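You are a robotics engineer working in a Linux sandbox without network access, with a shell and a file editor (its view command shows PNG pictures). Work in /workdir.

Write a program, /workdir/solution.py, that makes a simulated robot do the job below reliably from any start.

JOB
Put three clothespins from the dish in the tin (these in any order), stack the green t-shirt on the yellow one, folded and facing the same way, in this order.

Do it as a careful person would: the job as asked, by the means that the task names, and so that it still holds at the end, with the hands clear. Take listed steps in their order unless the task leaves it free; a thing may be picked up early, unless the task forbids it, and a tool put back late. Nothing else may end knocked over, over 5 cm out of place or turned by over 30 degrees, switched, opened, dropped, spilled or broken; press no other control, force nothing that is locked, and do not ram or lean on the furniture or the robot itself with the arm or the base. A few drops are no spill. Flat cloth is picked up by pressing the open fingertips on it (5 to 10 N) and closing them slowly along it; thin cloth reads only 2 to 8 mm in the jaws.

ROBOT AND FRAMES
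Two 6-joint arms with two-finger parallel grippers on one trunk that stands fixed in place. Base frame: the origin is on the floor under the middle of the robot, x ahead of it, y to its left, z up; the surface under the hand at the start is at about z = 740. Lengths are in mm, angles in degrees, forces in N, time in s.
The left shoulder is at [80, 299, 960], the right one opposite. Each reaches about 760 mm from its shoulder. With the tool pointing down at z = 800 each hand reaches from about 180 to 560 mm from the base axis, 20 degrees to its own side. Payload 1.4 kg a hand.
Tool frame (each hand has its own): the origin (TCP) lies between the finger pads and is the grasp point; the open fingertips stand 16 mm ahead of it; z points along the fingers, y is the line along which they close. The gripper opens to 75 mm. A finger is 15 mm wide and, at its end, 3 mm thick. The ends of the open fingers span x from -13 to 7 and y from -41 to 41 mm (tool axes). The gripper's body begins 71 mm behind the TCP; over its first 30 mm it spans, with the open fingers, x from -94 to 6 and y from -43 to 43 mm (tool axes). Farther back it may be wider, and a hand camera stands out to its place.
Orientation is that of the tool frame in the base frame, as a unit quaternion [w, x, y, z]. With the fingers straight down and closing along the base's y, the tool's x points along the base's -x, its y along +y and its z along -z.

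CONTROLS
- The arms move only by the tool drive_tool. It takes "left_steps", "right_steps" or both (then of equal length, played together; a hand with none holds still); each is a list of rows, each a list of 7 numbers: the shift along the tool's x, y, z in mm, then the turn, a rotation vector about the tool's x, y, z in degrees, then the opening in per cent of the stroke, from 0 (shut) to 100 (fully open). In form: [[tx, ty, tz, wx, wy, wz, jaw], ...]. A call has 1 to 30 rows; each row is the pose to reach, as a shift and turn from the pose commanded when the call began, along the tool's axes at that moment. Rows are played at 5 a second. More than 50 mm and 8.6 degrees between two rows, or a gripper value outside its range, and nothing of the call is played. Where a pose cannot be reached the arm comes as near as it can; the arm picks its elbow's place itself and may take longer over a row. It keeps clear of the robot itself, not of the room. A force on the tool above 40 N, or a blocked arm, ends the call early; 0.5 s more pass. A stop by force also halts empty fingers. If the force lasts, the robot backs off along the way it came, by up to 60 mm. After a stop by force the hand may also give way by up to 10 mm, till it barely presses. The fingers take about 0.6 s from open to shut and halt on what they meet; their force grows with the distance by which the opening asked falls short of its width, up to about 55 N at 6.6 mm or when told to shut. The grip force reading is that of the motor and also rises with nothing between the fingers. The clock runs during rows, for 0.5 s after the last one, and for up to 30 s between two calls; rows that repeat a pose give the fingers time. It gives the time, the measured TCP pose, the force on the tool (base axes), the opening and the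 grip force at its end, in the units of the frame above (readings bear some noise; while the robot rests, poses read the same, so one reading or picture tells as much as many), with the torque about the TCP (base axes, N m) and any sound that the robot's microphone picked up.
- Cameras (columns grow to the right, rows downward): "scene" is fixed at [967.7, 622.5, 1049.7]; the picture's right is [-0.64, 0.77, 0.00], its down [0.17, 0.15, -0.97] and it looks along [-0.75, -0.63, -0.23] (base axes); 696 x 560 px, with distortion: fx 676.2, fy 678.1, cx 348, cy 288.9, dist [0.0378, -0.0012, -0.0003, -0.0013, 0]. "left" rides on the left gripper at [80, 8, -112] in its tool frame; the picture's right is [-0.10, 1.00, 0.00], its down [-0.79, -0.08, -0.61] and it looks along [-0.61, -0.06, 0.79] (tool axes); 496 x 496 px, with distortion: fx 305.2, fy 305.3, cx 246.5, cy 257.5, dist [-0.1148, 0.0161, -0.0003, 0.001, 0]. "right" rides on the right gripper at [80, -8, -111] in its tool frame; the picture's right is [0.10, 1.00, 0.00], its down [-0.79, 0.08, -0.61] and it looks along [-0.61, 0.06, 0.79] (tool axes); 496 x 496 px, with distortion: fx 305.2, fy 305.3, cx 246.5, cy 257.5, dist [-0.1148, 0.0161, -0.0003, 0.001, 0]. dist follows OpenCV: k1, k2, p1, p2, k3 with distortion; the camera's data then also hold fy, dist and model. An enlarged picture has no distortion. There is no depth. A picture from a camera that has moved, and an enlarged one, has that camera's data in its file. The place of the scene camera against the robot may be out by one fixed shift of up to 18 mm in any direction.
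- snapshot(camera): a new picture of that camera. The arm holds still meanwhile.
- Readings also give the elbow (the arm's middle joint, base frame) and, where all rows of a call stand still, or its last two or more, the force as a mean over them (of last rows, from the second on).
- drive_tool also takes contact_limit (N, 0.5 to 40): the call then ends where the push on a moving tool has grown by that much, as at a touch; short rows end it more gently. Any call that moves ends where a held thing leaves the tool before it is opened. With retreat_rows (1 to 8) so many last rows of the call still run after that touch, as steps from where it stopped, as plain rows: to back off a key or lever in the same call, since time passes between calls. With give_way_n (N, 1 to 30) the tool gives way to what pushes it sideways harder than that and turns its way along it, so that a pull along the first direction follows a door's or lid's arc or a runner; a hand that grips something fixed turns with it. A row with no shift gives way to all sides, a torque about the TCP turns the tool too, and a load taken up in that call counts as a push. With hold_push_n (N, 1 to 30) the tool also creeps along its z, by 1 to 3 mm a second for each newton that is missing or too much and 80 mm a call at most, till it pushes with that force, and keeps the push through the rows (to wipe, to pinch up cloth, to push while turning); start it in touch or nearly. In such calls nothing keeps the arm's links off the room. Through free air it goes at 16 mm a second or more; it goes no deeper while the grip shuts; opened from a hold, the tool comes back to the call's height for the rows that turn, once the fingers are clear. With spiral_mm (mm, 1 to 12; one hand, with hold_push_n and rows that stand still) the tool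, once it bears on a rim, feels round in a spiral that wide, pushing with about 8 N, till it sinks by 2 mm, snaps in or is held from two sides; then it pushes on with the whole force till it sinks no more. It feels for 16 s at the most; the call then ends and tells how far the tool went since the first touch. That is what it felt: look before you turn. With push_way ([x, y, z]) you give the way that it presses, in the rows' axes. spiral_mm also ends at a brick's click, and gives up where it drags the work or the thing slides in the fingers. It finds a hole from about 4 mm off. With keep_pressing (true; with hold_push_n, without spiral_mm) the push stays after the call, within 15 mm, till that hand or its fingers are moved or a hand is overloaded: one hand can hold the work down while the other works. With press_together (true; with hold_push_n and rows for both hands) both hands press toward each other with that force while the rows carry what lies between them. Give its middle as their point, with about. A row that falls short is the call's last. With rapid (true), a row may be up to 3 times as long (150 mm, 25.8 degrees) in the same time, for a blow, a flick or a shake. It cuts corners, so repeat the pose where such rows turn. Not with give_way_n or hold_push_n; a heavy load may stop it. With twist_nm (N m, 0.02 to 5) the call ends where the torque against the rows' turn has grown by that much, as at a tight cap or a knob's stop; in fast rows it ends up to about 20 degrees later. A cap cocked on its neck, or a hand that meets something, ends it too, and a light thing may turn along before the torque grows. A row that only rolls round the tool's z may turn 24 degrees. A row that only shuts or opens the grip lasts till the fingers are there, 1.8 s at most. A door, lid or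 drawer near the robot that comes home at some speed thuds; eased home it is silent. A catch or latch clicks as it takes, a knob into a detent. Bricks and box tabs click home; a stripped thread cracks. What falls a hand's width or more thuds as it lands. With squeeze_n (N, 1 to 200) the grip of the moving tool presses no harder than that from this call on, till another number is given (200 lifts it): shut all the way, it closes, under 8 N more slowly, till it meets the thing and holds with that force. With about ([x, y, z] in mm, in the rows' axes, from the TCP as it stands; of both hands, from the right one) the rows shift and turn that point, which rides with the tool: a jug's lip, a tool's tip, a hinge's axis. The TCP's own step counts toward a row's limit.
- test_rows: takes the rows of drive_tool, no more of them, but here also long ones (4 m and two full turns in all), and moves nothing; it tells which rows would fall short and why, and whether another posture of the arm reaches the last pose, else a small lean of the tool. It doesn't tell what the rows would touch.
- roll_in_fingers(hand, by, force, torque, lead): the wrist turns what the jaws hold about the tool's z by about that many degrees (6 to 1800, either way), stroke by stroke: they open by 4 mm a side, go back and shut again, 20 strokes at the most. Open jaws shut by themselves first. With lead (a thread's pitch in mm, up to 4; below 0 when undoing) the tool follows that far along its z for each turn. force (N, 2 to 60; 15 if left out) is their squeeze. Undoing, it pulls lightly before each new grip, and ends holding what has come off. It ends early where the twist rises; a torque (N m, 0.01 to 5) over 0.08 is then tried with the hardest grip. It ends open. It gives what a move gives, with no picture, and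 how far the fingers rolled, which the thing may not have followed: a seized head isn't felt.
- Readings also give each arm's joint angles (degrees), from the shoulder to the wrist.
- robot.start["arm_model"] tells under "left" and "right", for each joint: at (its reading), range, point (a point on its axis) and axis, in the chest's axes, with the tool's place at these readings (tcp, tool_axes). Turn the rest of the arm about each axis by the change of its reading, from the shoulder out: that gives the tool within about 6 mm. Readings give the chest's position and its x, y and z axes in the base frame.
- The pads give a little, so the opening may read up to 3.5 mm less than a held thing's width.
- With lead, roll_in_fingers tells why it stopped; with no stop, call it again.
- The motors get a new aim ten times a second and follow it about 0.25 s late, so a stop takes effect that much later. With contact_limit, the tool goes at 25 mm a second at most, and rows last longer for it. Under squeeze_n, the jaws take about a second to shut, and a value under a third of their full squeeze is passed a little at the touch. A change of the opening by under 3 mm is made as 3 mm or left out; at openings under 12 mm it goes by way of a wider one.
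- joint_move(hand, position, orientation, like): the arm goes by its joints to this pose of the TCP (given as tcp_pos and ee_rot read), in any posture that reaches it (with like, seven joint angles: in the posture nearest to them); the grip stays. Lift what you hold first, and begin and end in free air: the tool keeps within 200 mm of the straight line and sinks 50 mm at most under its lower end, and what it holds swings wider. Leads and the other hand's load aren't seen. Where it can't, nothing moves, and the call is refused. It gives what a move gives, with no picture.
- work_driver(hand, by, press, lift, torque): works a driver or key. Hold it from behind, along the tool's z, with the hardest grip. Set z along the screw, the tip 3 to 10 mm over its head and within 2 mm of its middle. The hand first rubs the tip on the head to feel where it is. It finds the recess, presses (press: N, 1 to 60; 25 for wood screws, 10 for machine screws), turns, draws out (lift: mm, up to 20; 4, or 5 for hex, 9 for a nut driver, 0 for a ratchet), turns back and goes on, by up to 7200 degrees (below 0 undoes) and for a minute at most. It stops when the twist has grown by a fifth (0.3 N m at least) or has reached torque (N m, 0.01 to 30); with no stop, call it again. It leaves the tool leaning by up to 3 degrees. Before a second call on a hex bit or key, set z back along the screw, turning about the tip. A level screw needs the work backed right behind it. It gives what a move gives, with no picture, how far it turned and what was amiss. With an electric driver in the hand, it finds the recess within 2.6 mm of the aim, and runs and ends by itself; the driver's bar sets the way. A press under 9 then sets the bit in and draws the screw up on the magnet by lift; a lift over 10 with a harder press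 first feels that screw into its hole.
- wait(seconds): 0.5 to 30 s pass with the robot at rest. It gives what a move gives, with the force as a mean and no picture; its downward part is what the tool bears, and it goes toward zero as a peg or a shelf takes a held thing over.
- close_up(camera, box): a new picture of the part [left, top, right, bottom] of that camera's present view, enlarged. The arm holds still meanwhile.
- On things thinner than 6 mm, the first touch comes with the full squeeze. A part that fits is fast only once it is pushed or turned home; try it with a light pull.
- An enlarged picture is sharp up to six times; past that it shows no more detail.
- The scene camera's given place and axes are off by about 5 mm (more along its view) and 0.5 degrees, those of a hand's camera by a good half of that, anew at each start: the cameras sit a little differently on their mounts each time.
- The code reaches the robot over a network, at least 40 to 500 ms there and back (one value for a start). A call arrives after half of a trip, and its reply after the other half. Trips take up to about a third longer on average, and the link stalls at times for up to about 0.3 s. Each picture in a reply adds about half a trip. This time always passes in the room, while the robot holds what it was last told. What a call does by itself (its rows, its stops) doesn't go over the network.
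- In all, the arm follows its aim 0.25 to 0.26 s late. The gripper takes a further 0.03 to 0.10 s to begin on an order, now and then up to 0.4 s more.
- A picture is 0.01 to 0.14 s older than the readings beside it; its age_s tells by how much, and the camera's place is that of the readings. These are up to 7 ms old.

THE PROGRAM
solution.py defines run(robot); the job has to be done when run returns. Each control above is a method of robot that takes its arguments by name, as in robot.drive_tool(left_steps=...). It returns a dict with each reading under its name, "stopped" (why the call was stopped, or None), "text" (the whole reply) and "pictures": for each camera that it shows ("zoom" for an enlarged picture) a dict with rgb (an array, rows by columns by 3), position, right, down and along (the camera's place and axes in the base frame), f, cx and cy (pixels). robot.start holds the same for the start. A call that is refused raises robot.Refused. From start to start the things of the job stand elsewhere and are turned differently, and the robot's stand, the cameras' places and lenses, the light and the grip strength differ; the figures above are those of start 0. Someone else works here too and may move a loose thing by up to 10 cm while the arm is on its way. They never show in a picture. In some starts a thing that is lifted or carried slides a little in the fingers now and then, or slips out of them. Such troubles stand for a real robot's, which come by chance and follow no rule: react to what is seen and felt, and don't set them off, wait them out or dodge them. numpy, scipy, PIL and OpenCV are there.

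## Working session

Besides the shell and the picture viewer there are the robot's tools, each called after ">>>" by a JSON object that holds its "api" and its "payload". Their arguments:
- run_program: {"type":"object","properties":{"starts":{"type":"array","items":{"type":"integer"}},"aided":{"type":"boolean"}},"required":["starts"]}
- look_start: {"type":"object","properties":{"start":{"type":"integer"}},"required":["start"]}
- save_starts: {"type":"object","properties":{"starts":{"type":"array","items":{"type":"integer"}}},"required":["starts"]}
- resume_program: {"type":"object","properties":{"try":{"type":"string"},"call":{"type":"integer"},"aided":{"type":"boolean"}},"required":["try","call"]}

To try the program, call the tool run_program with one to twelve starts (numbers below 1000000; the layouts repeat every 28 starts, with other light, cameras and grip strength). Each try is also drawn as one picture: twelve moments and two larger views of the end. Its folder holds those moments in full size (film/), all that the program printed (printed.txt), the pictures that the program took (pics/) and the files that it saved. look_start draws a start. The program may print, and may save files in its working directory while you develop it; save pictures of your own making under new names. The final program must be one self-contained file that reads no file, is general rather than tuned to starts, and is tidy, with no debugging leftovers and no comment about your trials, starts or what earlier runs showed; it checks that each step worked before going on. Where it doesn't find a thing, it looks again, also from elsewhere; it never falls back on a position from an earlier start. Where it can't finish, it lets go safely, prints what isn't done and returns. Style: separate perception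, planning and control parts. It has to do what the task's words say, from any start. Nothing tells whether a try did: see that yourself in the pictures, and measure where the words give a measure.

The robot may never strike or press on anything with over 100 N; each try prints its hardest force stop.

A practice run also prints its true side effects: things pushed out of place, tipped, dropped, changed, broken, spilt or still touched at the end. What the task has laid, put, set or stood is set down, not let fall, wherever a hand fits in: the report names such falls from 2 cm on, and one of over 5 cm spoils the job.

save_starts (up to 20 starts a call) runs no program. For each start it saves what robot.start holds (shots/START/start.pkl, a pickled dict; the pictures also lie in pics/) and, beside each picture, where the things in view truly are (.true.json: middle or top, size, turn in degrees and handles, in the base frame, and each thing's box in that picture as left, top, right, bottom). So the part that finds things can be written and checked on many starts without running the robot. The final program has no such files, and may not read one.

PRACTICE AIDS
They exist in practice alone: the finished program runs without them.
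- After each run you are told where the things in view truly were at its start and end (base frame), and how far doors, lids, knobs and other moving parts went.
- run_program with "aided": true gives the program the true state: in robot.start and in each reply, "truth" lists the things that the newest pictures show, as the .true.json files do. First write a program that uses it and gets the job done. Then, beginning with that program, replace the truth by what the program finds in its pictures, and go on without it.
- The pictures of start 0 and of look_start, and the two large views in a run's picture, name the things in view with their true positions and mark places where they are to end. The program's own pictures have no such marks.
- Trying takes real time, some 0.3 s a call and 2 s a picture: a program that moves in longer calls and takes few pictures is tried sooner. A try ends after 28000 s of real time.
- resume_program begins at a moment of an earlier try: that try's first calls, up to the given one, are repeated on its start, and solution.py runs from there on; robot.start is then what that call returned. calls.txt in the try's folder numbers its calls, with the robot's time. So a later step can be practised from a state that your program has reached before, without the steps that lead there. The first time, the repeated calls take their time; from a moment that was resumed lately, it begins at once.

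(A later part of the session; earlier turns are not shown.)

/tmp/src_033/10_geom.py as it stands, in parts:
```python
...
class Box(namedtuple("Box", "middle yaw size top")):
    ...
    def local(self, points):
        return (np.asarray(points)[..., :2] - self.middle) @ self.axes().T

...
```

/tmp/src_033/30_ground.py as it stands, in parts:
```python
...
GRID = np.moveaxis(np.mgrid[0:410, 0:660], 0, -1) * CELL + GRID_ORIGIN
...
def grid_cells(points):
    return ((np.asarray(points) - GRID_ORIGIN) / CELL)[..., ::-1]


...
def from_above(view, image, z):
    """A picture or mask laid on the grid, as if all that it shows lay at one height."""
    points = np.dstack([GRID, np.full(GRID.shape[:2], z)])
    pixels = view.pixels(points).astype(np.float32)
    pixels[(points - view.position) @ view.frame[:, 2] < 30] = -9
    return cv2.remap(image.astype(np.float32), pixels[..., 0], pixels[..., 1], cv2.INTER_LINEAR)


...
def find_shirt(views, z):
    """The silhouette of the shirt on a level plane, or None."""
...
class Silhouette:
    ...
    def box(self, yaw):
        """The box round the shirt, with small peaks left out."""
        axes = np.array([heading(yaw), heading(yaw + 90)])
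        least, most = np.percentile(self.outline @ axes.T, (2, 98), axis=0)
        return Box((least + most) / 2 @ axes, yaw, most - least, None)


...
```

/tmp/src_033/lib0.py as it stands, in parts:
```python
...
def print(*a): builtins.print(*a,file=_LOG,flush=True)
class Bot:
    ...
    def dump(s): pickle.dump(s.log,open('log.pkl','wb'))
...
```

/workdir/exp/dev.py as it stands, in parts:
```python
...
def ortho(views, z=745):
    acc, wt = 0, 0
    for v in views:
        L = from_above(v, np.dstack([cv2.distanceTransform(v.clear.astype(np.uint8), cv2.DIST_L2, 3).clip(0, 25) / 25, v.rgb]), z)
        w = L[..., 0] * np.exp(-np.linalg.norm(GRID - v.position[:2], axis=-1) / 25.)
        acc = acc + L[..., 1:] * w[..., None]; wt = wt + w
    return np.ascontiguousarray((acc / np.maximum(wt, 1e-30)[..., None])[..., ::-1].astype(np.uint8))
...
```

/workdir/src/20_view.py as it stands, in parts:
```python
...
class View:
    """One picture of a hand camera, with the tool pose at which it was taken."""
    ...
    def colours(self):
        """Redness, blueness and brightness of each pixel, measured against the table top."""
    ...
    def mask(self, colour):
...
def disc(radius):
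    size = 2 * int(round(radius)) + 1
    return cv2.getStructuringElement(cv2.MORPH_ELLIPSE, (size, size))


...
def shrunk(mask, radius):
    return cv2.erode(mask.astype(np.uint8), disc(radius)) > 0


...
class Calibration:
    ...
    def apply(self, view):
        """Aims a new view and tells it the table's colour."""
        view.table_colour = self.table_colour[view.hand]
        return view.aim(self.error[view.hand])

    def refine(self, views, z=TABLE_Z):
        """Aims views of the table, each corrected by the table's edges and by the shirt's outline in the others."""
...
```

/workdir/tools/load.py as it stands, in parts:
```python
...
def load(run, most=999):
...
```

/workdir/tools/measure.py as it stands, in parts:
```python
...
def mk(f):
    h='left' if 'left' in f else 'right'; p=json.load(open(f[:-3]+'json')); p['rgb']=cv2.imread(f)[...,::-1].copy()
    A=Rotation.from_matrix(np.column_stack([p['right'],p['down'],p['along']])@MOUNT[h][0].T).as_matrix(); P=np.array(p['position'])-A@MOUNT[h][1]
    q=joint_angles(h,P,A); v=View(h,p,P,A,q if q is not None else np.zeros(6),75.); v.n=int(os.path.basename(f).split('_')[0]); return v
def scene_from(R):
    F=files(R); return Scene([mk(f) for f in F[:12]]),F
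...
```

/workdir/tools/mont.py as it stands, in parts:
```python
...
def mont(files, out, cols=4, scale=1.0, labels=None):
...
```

View /workdir/runs/033_start85/film.png

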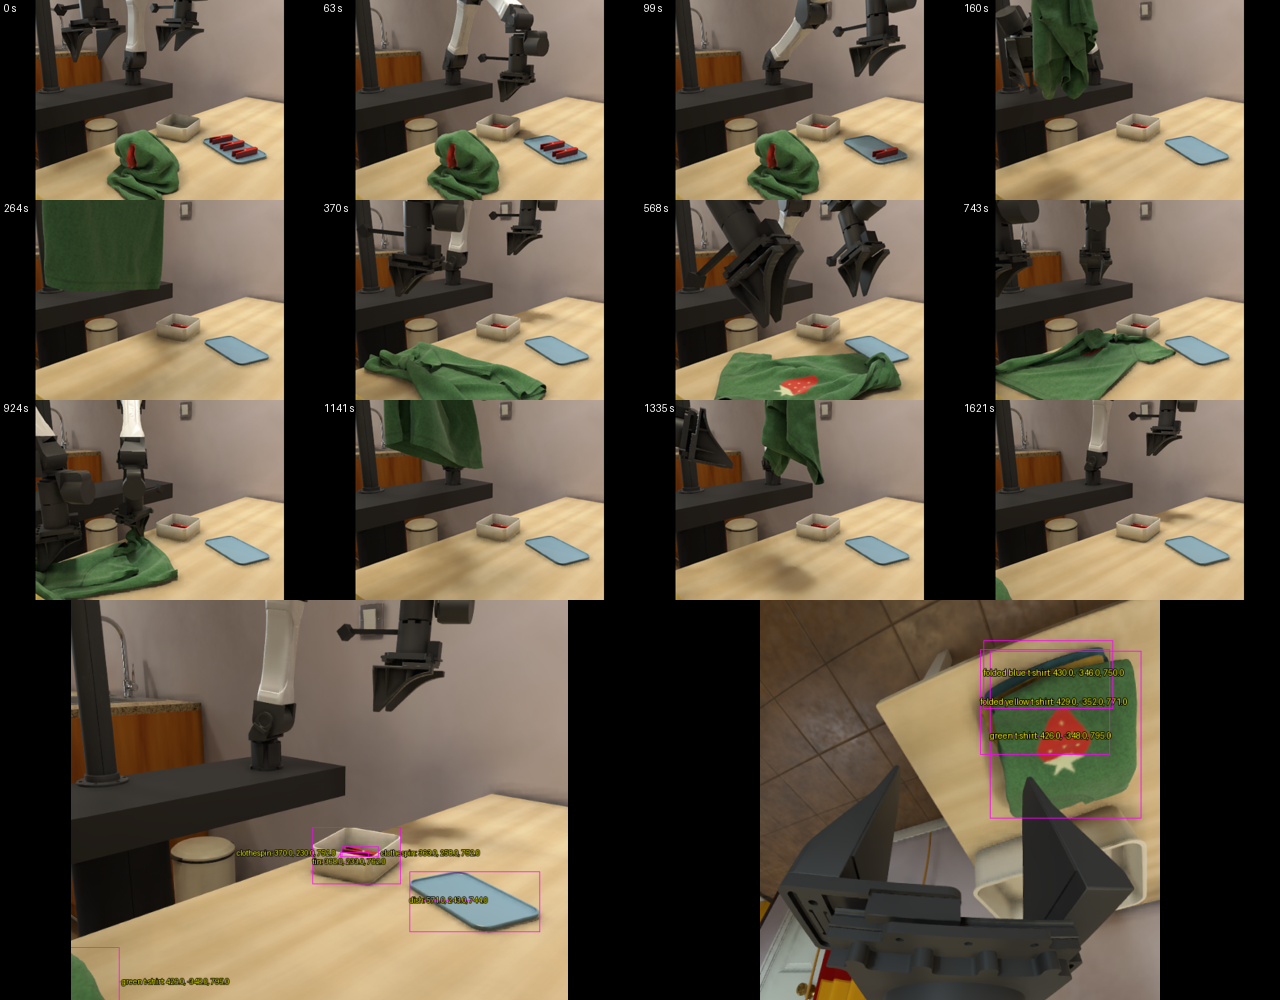

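View /workdir/runs/033_start92/film.png

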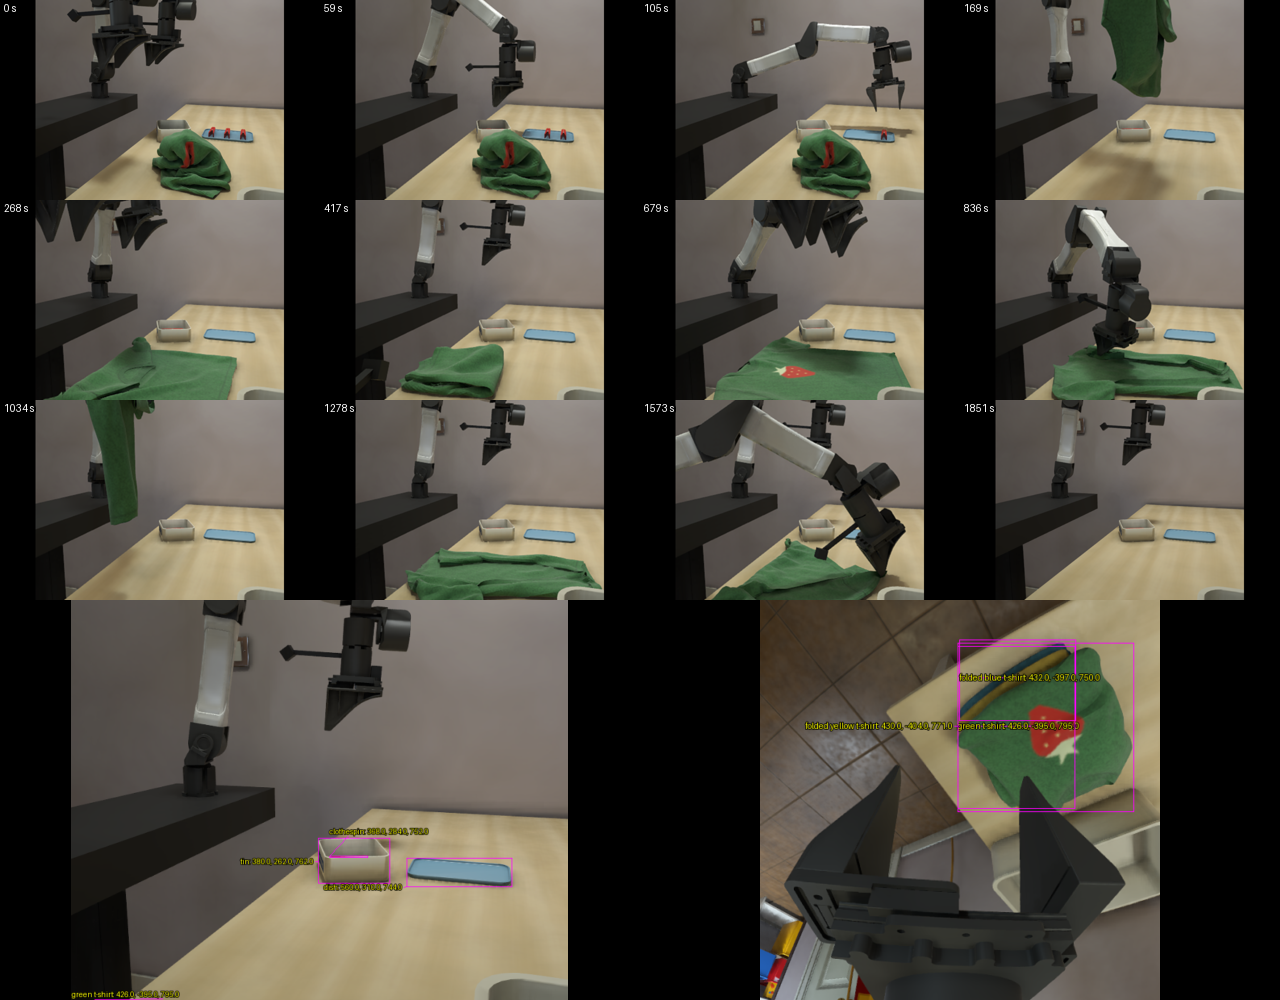

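```bash
cd /workdir && cat > /tmp/seq2.py <<'EOF'
import sys; __name__='x'; exec(open('tools/measure.py').read())
R=sys.argv[1]; sc,F=scene_from(R); calls=[l.split() for l in open(R+'/calls.txt')]
snaps=[(int(c[0]),float(c[1])) for c in calls if c[-1]=='snapshot']
P=[json.load(open(f[:-3]+'json')) for f in F]; ims=[];L=[]; k=12
while k<len(F)-3:
    if ['left' in f for f in F[k:k+4]]==[True,False,True,False] and snaps[k+1][0]-snaps[k][0]<=2 and all(p['position'][2]>1090 for p in P[k:k+4]) and P[k]['position'][0]<P[k+2]['position'][0]-80:
        if float(sys.argv[3])<snaps[k][1]<float(sys.argv[4]):
            im=ortho([sc.calibration.apply(mk(f)) for f in F[k:k+4]]); ims.append(cv2.resize(im[20:330,150:510][::-1,::-1],(240,207),interpolation=cv2.INTER_AREA)); L.append(f'{snaps[k][0]} {snaps[k][1]:.0f}s')
        k+=3
    k+=1
mont(ims,sys.argv[2],8,1.0,L)
EOF
(timeout 300 python3 /tmp/seq2.py runs/033_start85 v/q85.png 0 3000 & timeout 300 python3 /tmp/seq2.py runs/033_start92 v/q92.png 0 3000; wait)
```

```text
(no output)
```

View /workdir/v/q85.png

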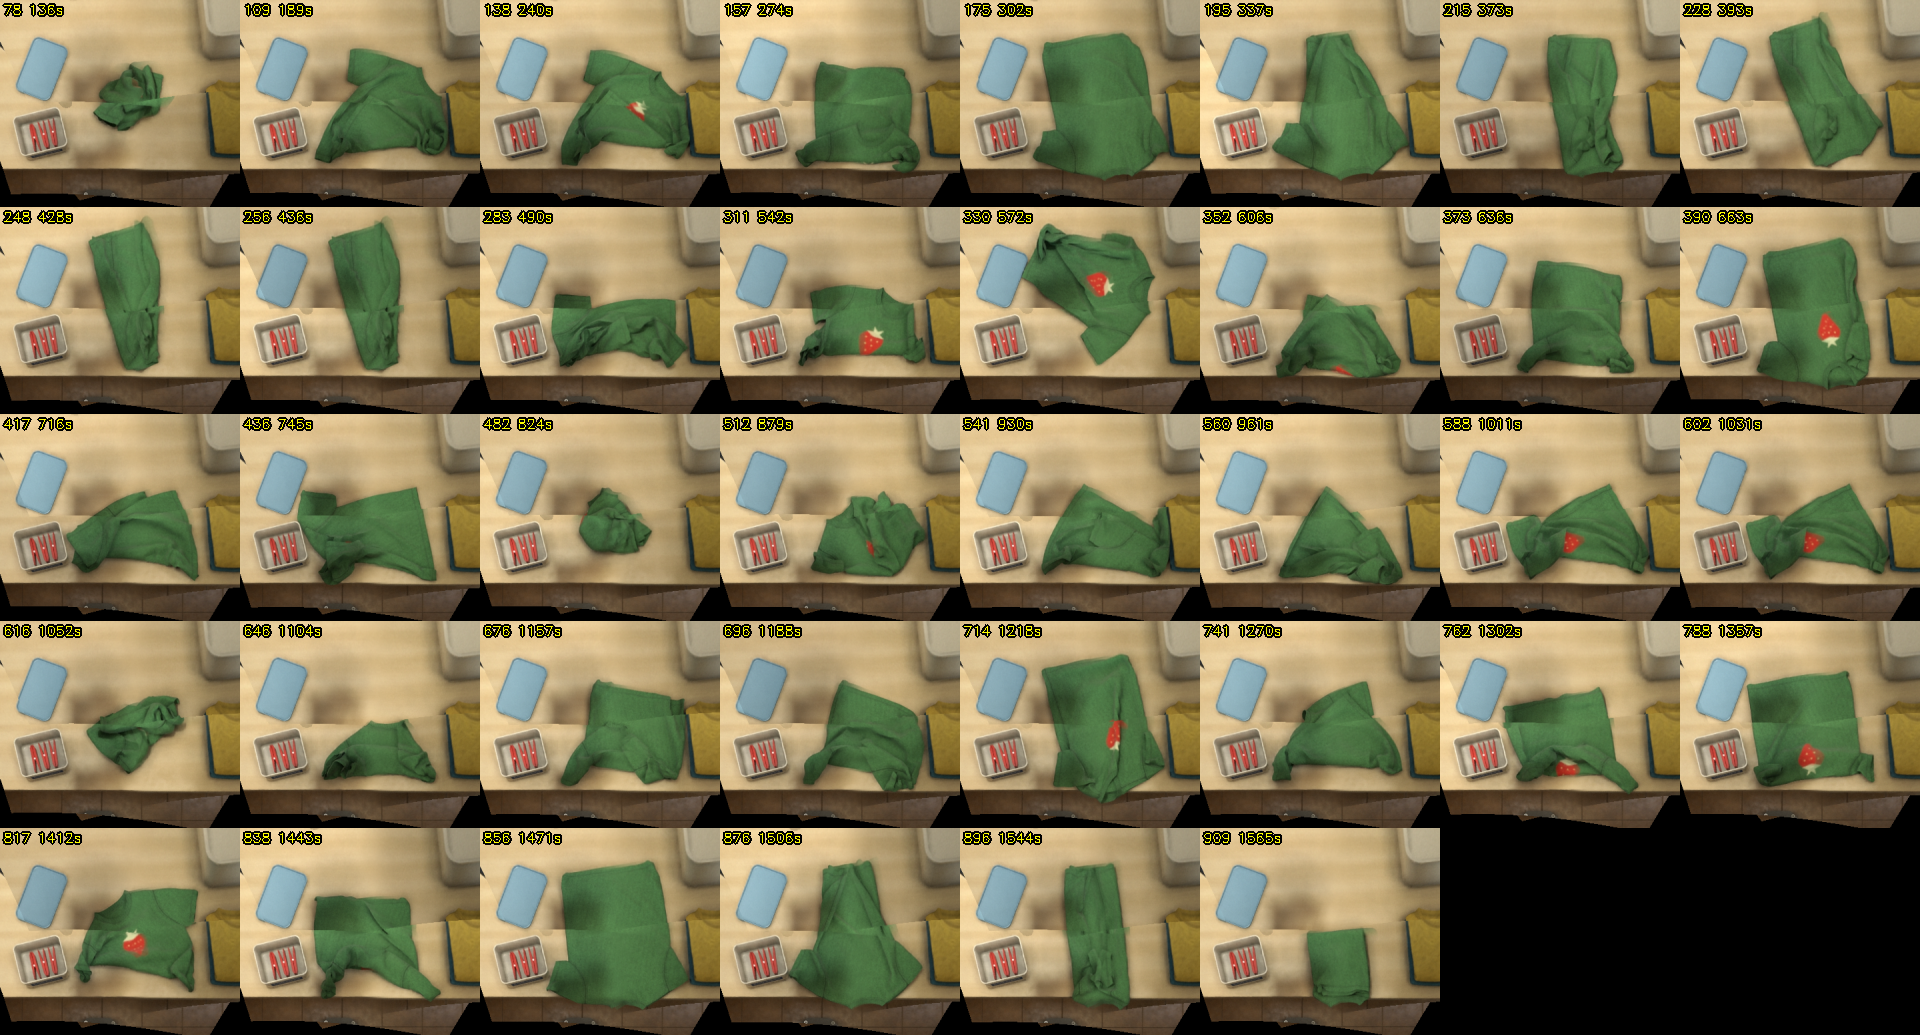

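View /workdir/v/q92.png

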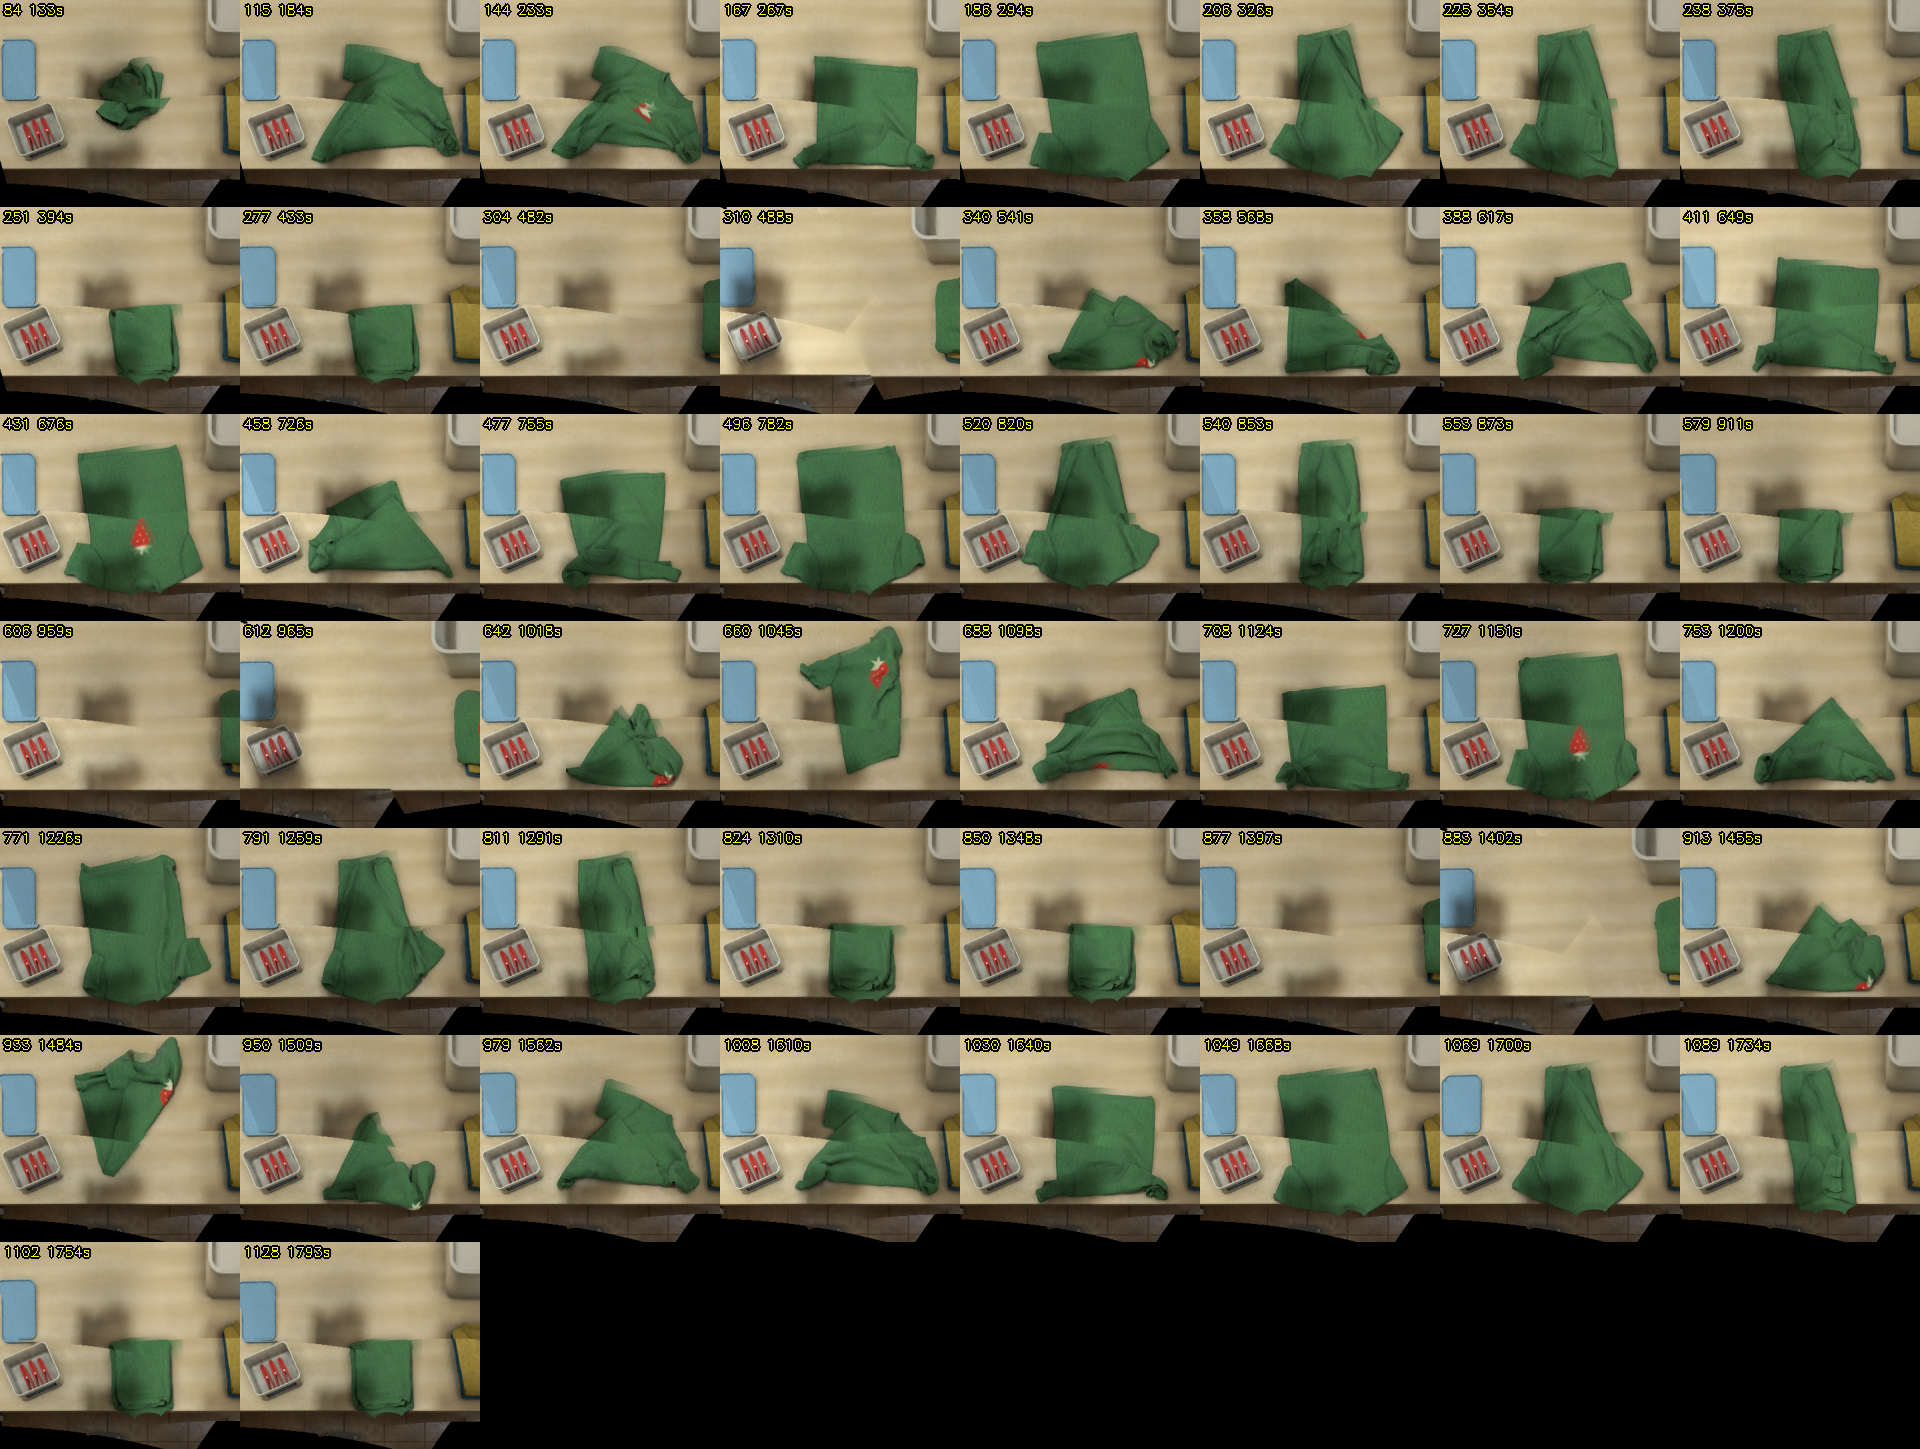

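```bash
cd /workdir && cat > /tmp/cr.py <<'EOF'
import sys; __name__='x'; exec(open('tools/measure.py').read())
data={}
for R in sys.argv[2:]:
    sc,F=scene_from(R); Fr=[f for f in F if 'right' in f]
    if '031' in R:
        top=sorted(glob.glob(R+'/top*_check_stack.pkl'),key=lambda f:int(os.path.basename(f)[3:].split('_')[0]))[-1]; n=pickle.load(open(top,'rb'))['n']
        vs,_=load(R); views=[sc.calibration.refine([v])[0] for v in [v for v in vs if v.n<=n and v.hand=='right'][-4:]]
    else: views=[sc.calibration.refine([mk(f)])[0] for f in Fr[-4:]]
    data[R[-2:]]=([ {k:v for k,v in w.__dict__.items()} for w in views],sc.pile.yaw)
pickle.dump(data,open(sys.argv[1],'wb'))
EOF
(timeout 400 python3 /tmp/cr.py /tmp/cr1.pkl runs/033_start* 2>&1 | tail -3 & timeout 400 python3 /tmp/cr.py /tmp/cr2.pkl runs/031_start* 2>&1 | tail -3; wait)
cat > /tmp/cr2.py <<'EOF'
import sys; __name__='x'; exec(open('tools/measure.py').read())
data={}
for f in ('/tmp/cr1.pkl','/tmp/cr2.pkl'): data.update(pickle.load(open(f,'rb')))
ims=[];L=[]
for s,(vd,yaw) in data.items():
    views=[]
    for d in vd: v=View.__new__(View); v.__dict__.update(d); views.append(v)
    sh=find_shirt(views,794); box=sh.box(yaw)
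    front=(sh.depth>14)&(box.local(GRID)[...,0]<box.size[0]/2-60)
    out=[];tot=np.zeros(front.shape)
    for v in views:
        light=np.log(v.colours()[2]+0.02)
        dark=cv2.morphologyEx(light,cv2.MORPH_BLACKHAT,disc(4))*shrunk(v.mask('green'),5)
        m=from_above(v,dark,800)*front; tot=np.maximum(tot,m)
        out.append([int((m>t).sum()*4) for t in (0.12,0.2,0.3)])
    print(s,out)
    c=grid_cells(box.middle).astype(int); ims.append(cv2.resize(np.uint8(np.clip(tot*600+front*20,0,255))[c[1]-70:c[1]+70,max(c[0]-70,0):c[0]+70][::-1,::-1],(210,210))); L.append(s)
mont(ims,'v/cr.png',8,1.0,L)
EOF
timeout 300 python3 /tmp/cr2.py
```

```text
73 [[0, 0, 0], [0, 0, 0], [0, 0, 0], [0, 0, 0]]
77 [[0, 0, 0], [0, 0, 0], [0, 0, 0], [0, 0, 0]]
78 [[0, 0, 0], [0, 0, 0], [0, 0, 0], [0, 0, 0]]
79 [[0, 0, 0], [0, 0, 0], [0, 0, 0], [0, 0, 0]]
80 [[0, 0, 0], [0, 0, 0], [0, 0, 0], [4, 0, 0]]
81 [[8, 0, 0], [0, 0, 0], [0, 0, 0], [12, 0, 0]]
82 [[0, 0, 0], [0, 0, 0], [0, 0, 0], [0, 0, 0]]
83 [[0, 0, 0], [0, 0, 0], [0, 0, 0], [184, 60, 8]]
85 [[0, 0, 0], [0, 0, 0], [0, 0, 0], [0, 0, 0]]
87 [[176, 76, 16], [68, 0, 0], [0, 0, 0], [92, 20, 0]]
88 [[0, 0, 0], [0, 0, 0], [0, 0, 0], [0, 0, 0]]
92 [[36, 16, 0], [0, 0, 0], [0, 0, 0], [120, 52, 24]]
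56 [[12, 0, 0], [4, 0, 0], [0, 0, 0], [0, 0, 0]]
58 [[0, 0, 0], [0, 0, 0], [0, 0, 0], [0, 0, 0]]
61 [[0, 0, 0], [0, 0, 0], [0, 0, 0], [0, 0, 0]]
62 [[0, 0, 0], [0, 0, 0], [0, 0, 0], [0, 0, 0]]
63 [[4, 0, 0], [0, 0, 0], [0, 0, 0], [48, 20, 8]]
65 [[0, 0, 0], [0, 0, 0], [4, 0, 0], [4, 0, 0]]
67 [[0, 0, 0], [0, 0, 0], [0, 0, 0], [0, 0, 0]]
68 [[0, 0, 0], [0, 0, 0], [0, 0, 0], [0, 0, 0]]
70 [[0, 0, 0], [0, 0, 0], [0, 0, 0], [0, 0, 0]]
71 [[0, 0, 0], [12, 0, 0], [0, 0, 0], [4, 0, 0]]
75 [[0, 0, 0], [0, 0, 0], [0, 0, 0], [0, 0, 0]]
76 [[0, 0, 0], [0, 0, 0], [0, 0, 0], [0, 0, 0]]
```

View /workdir/v/cr.png

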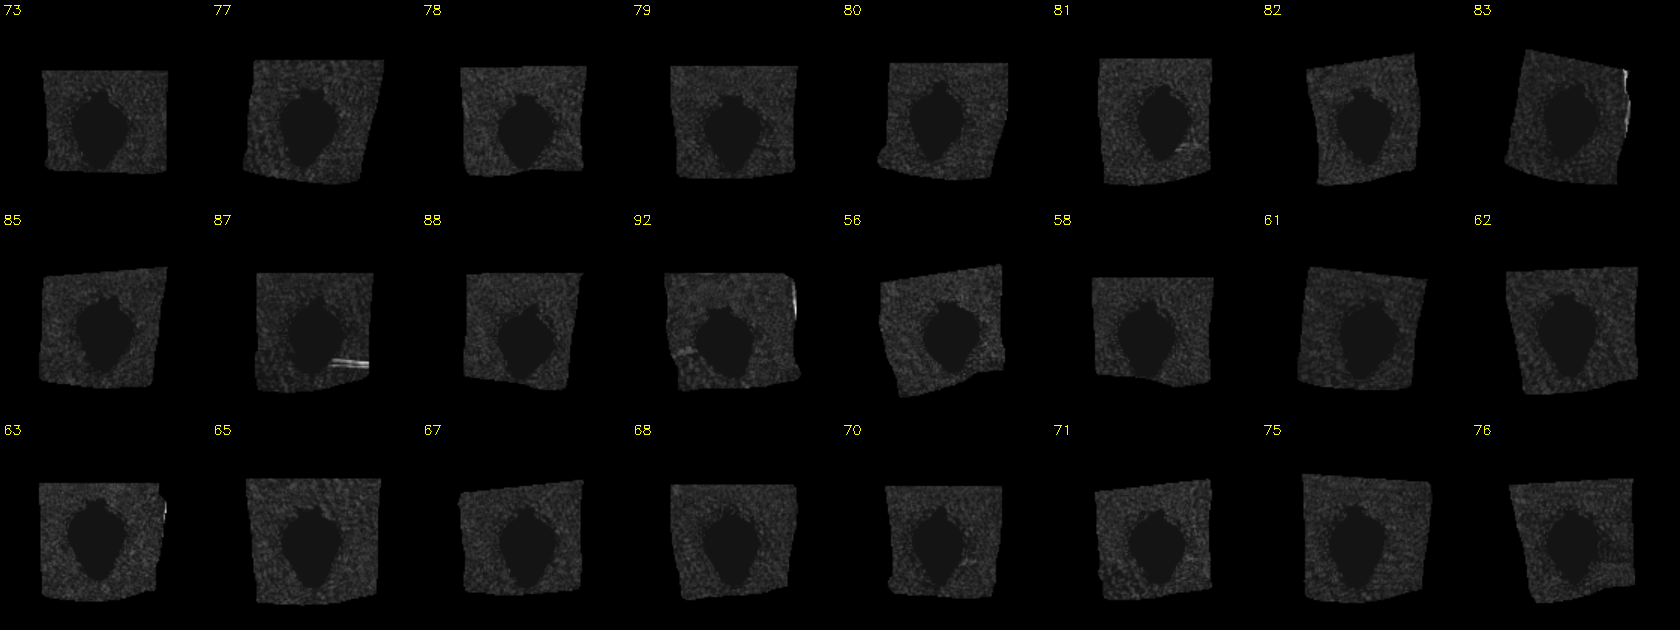

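```bash
cd /workdir; wc -l solution.py src/*; diff -r src /tmp/src_033 && echo same; cat tools/mk.sh
```

```text
  2030 solution.py
    29 src/00_head.py
   147 src/10_geom.py
   343 src/20_view.py
   229 src/30_ground.py
   166 src/35_things.py
   292 src/40_plan.py
    95 src/50_control.py
   310 src/55_skills.py
   419 src/60_job.py
   107 src/lib0.py
  4167 total
same
#!/bin/bash
cd /workdir; cat src/[0-9]*.py "$@" > solution.py; python3 -c "import ast;ast.parse(open('solution.py').read())"
```

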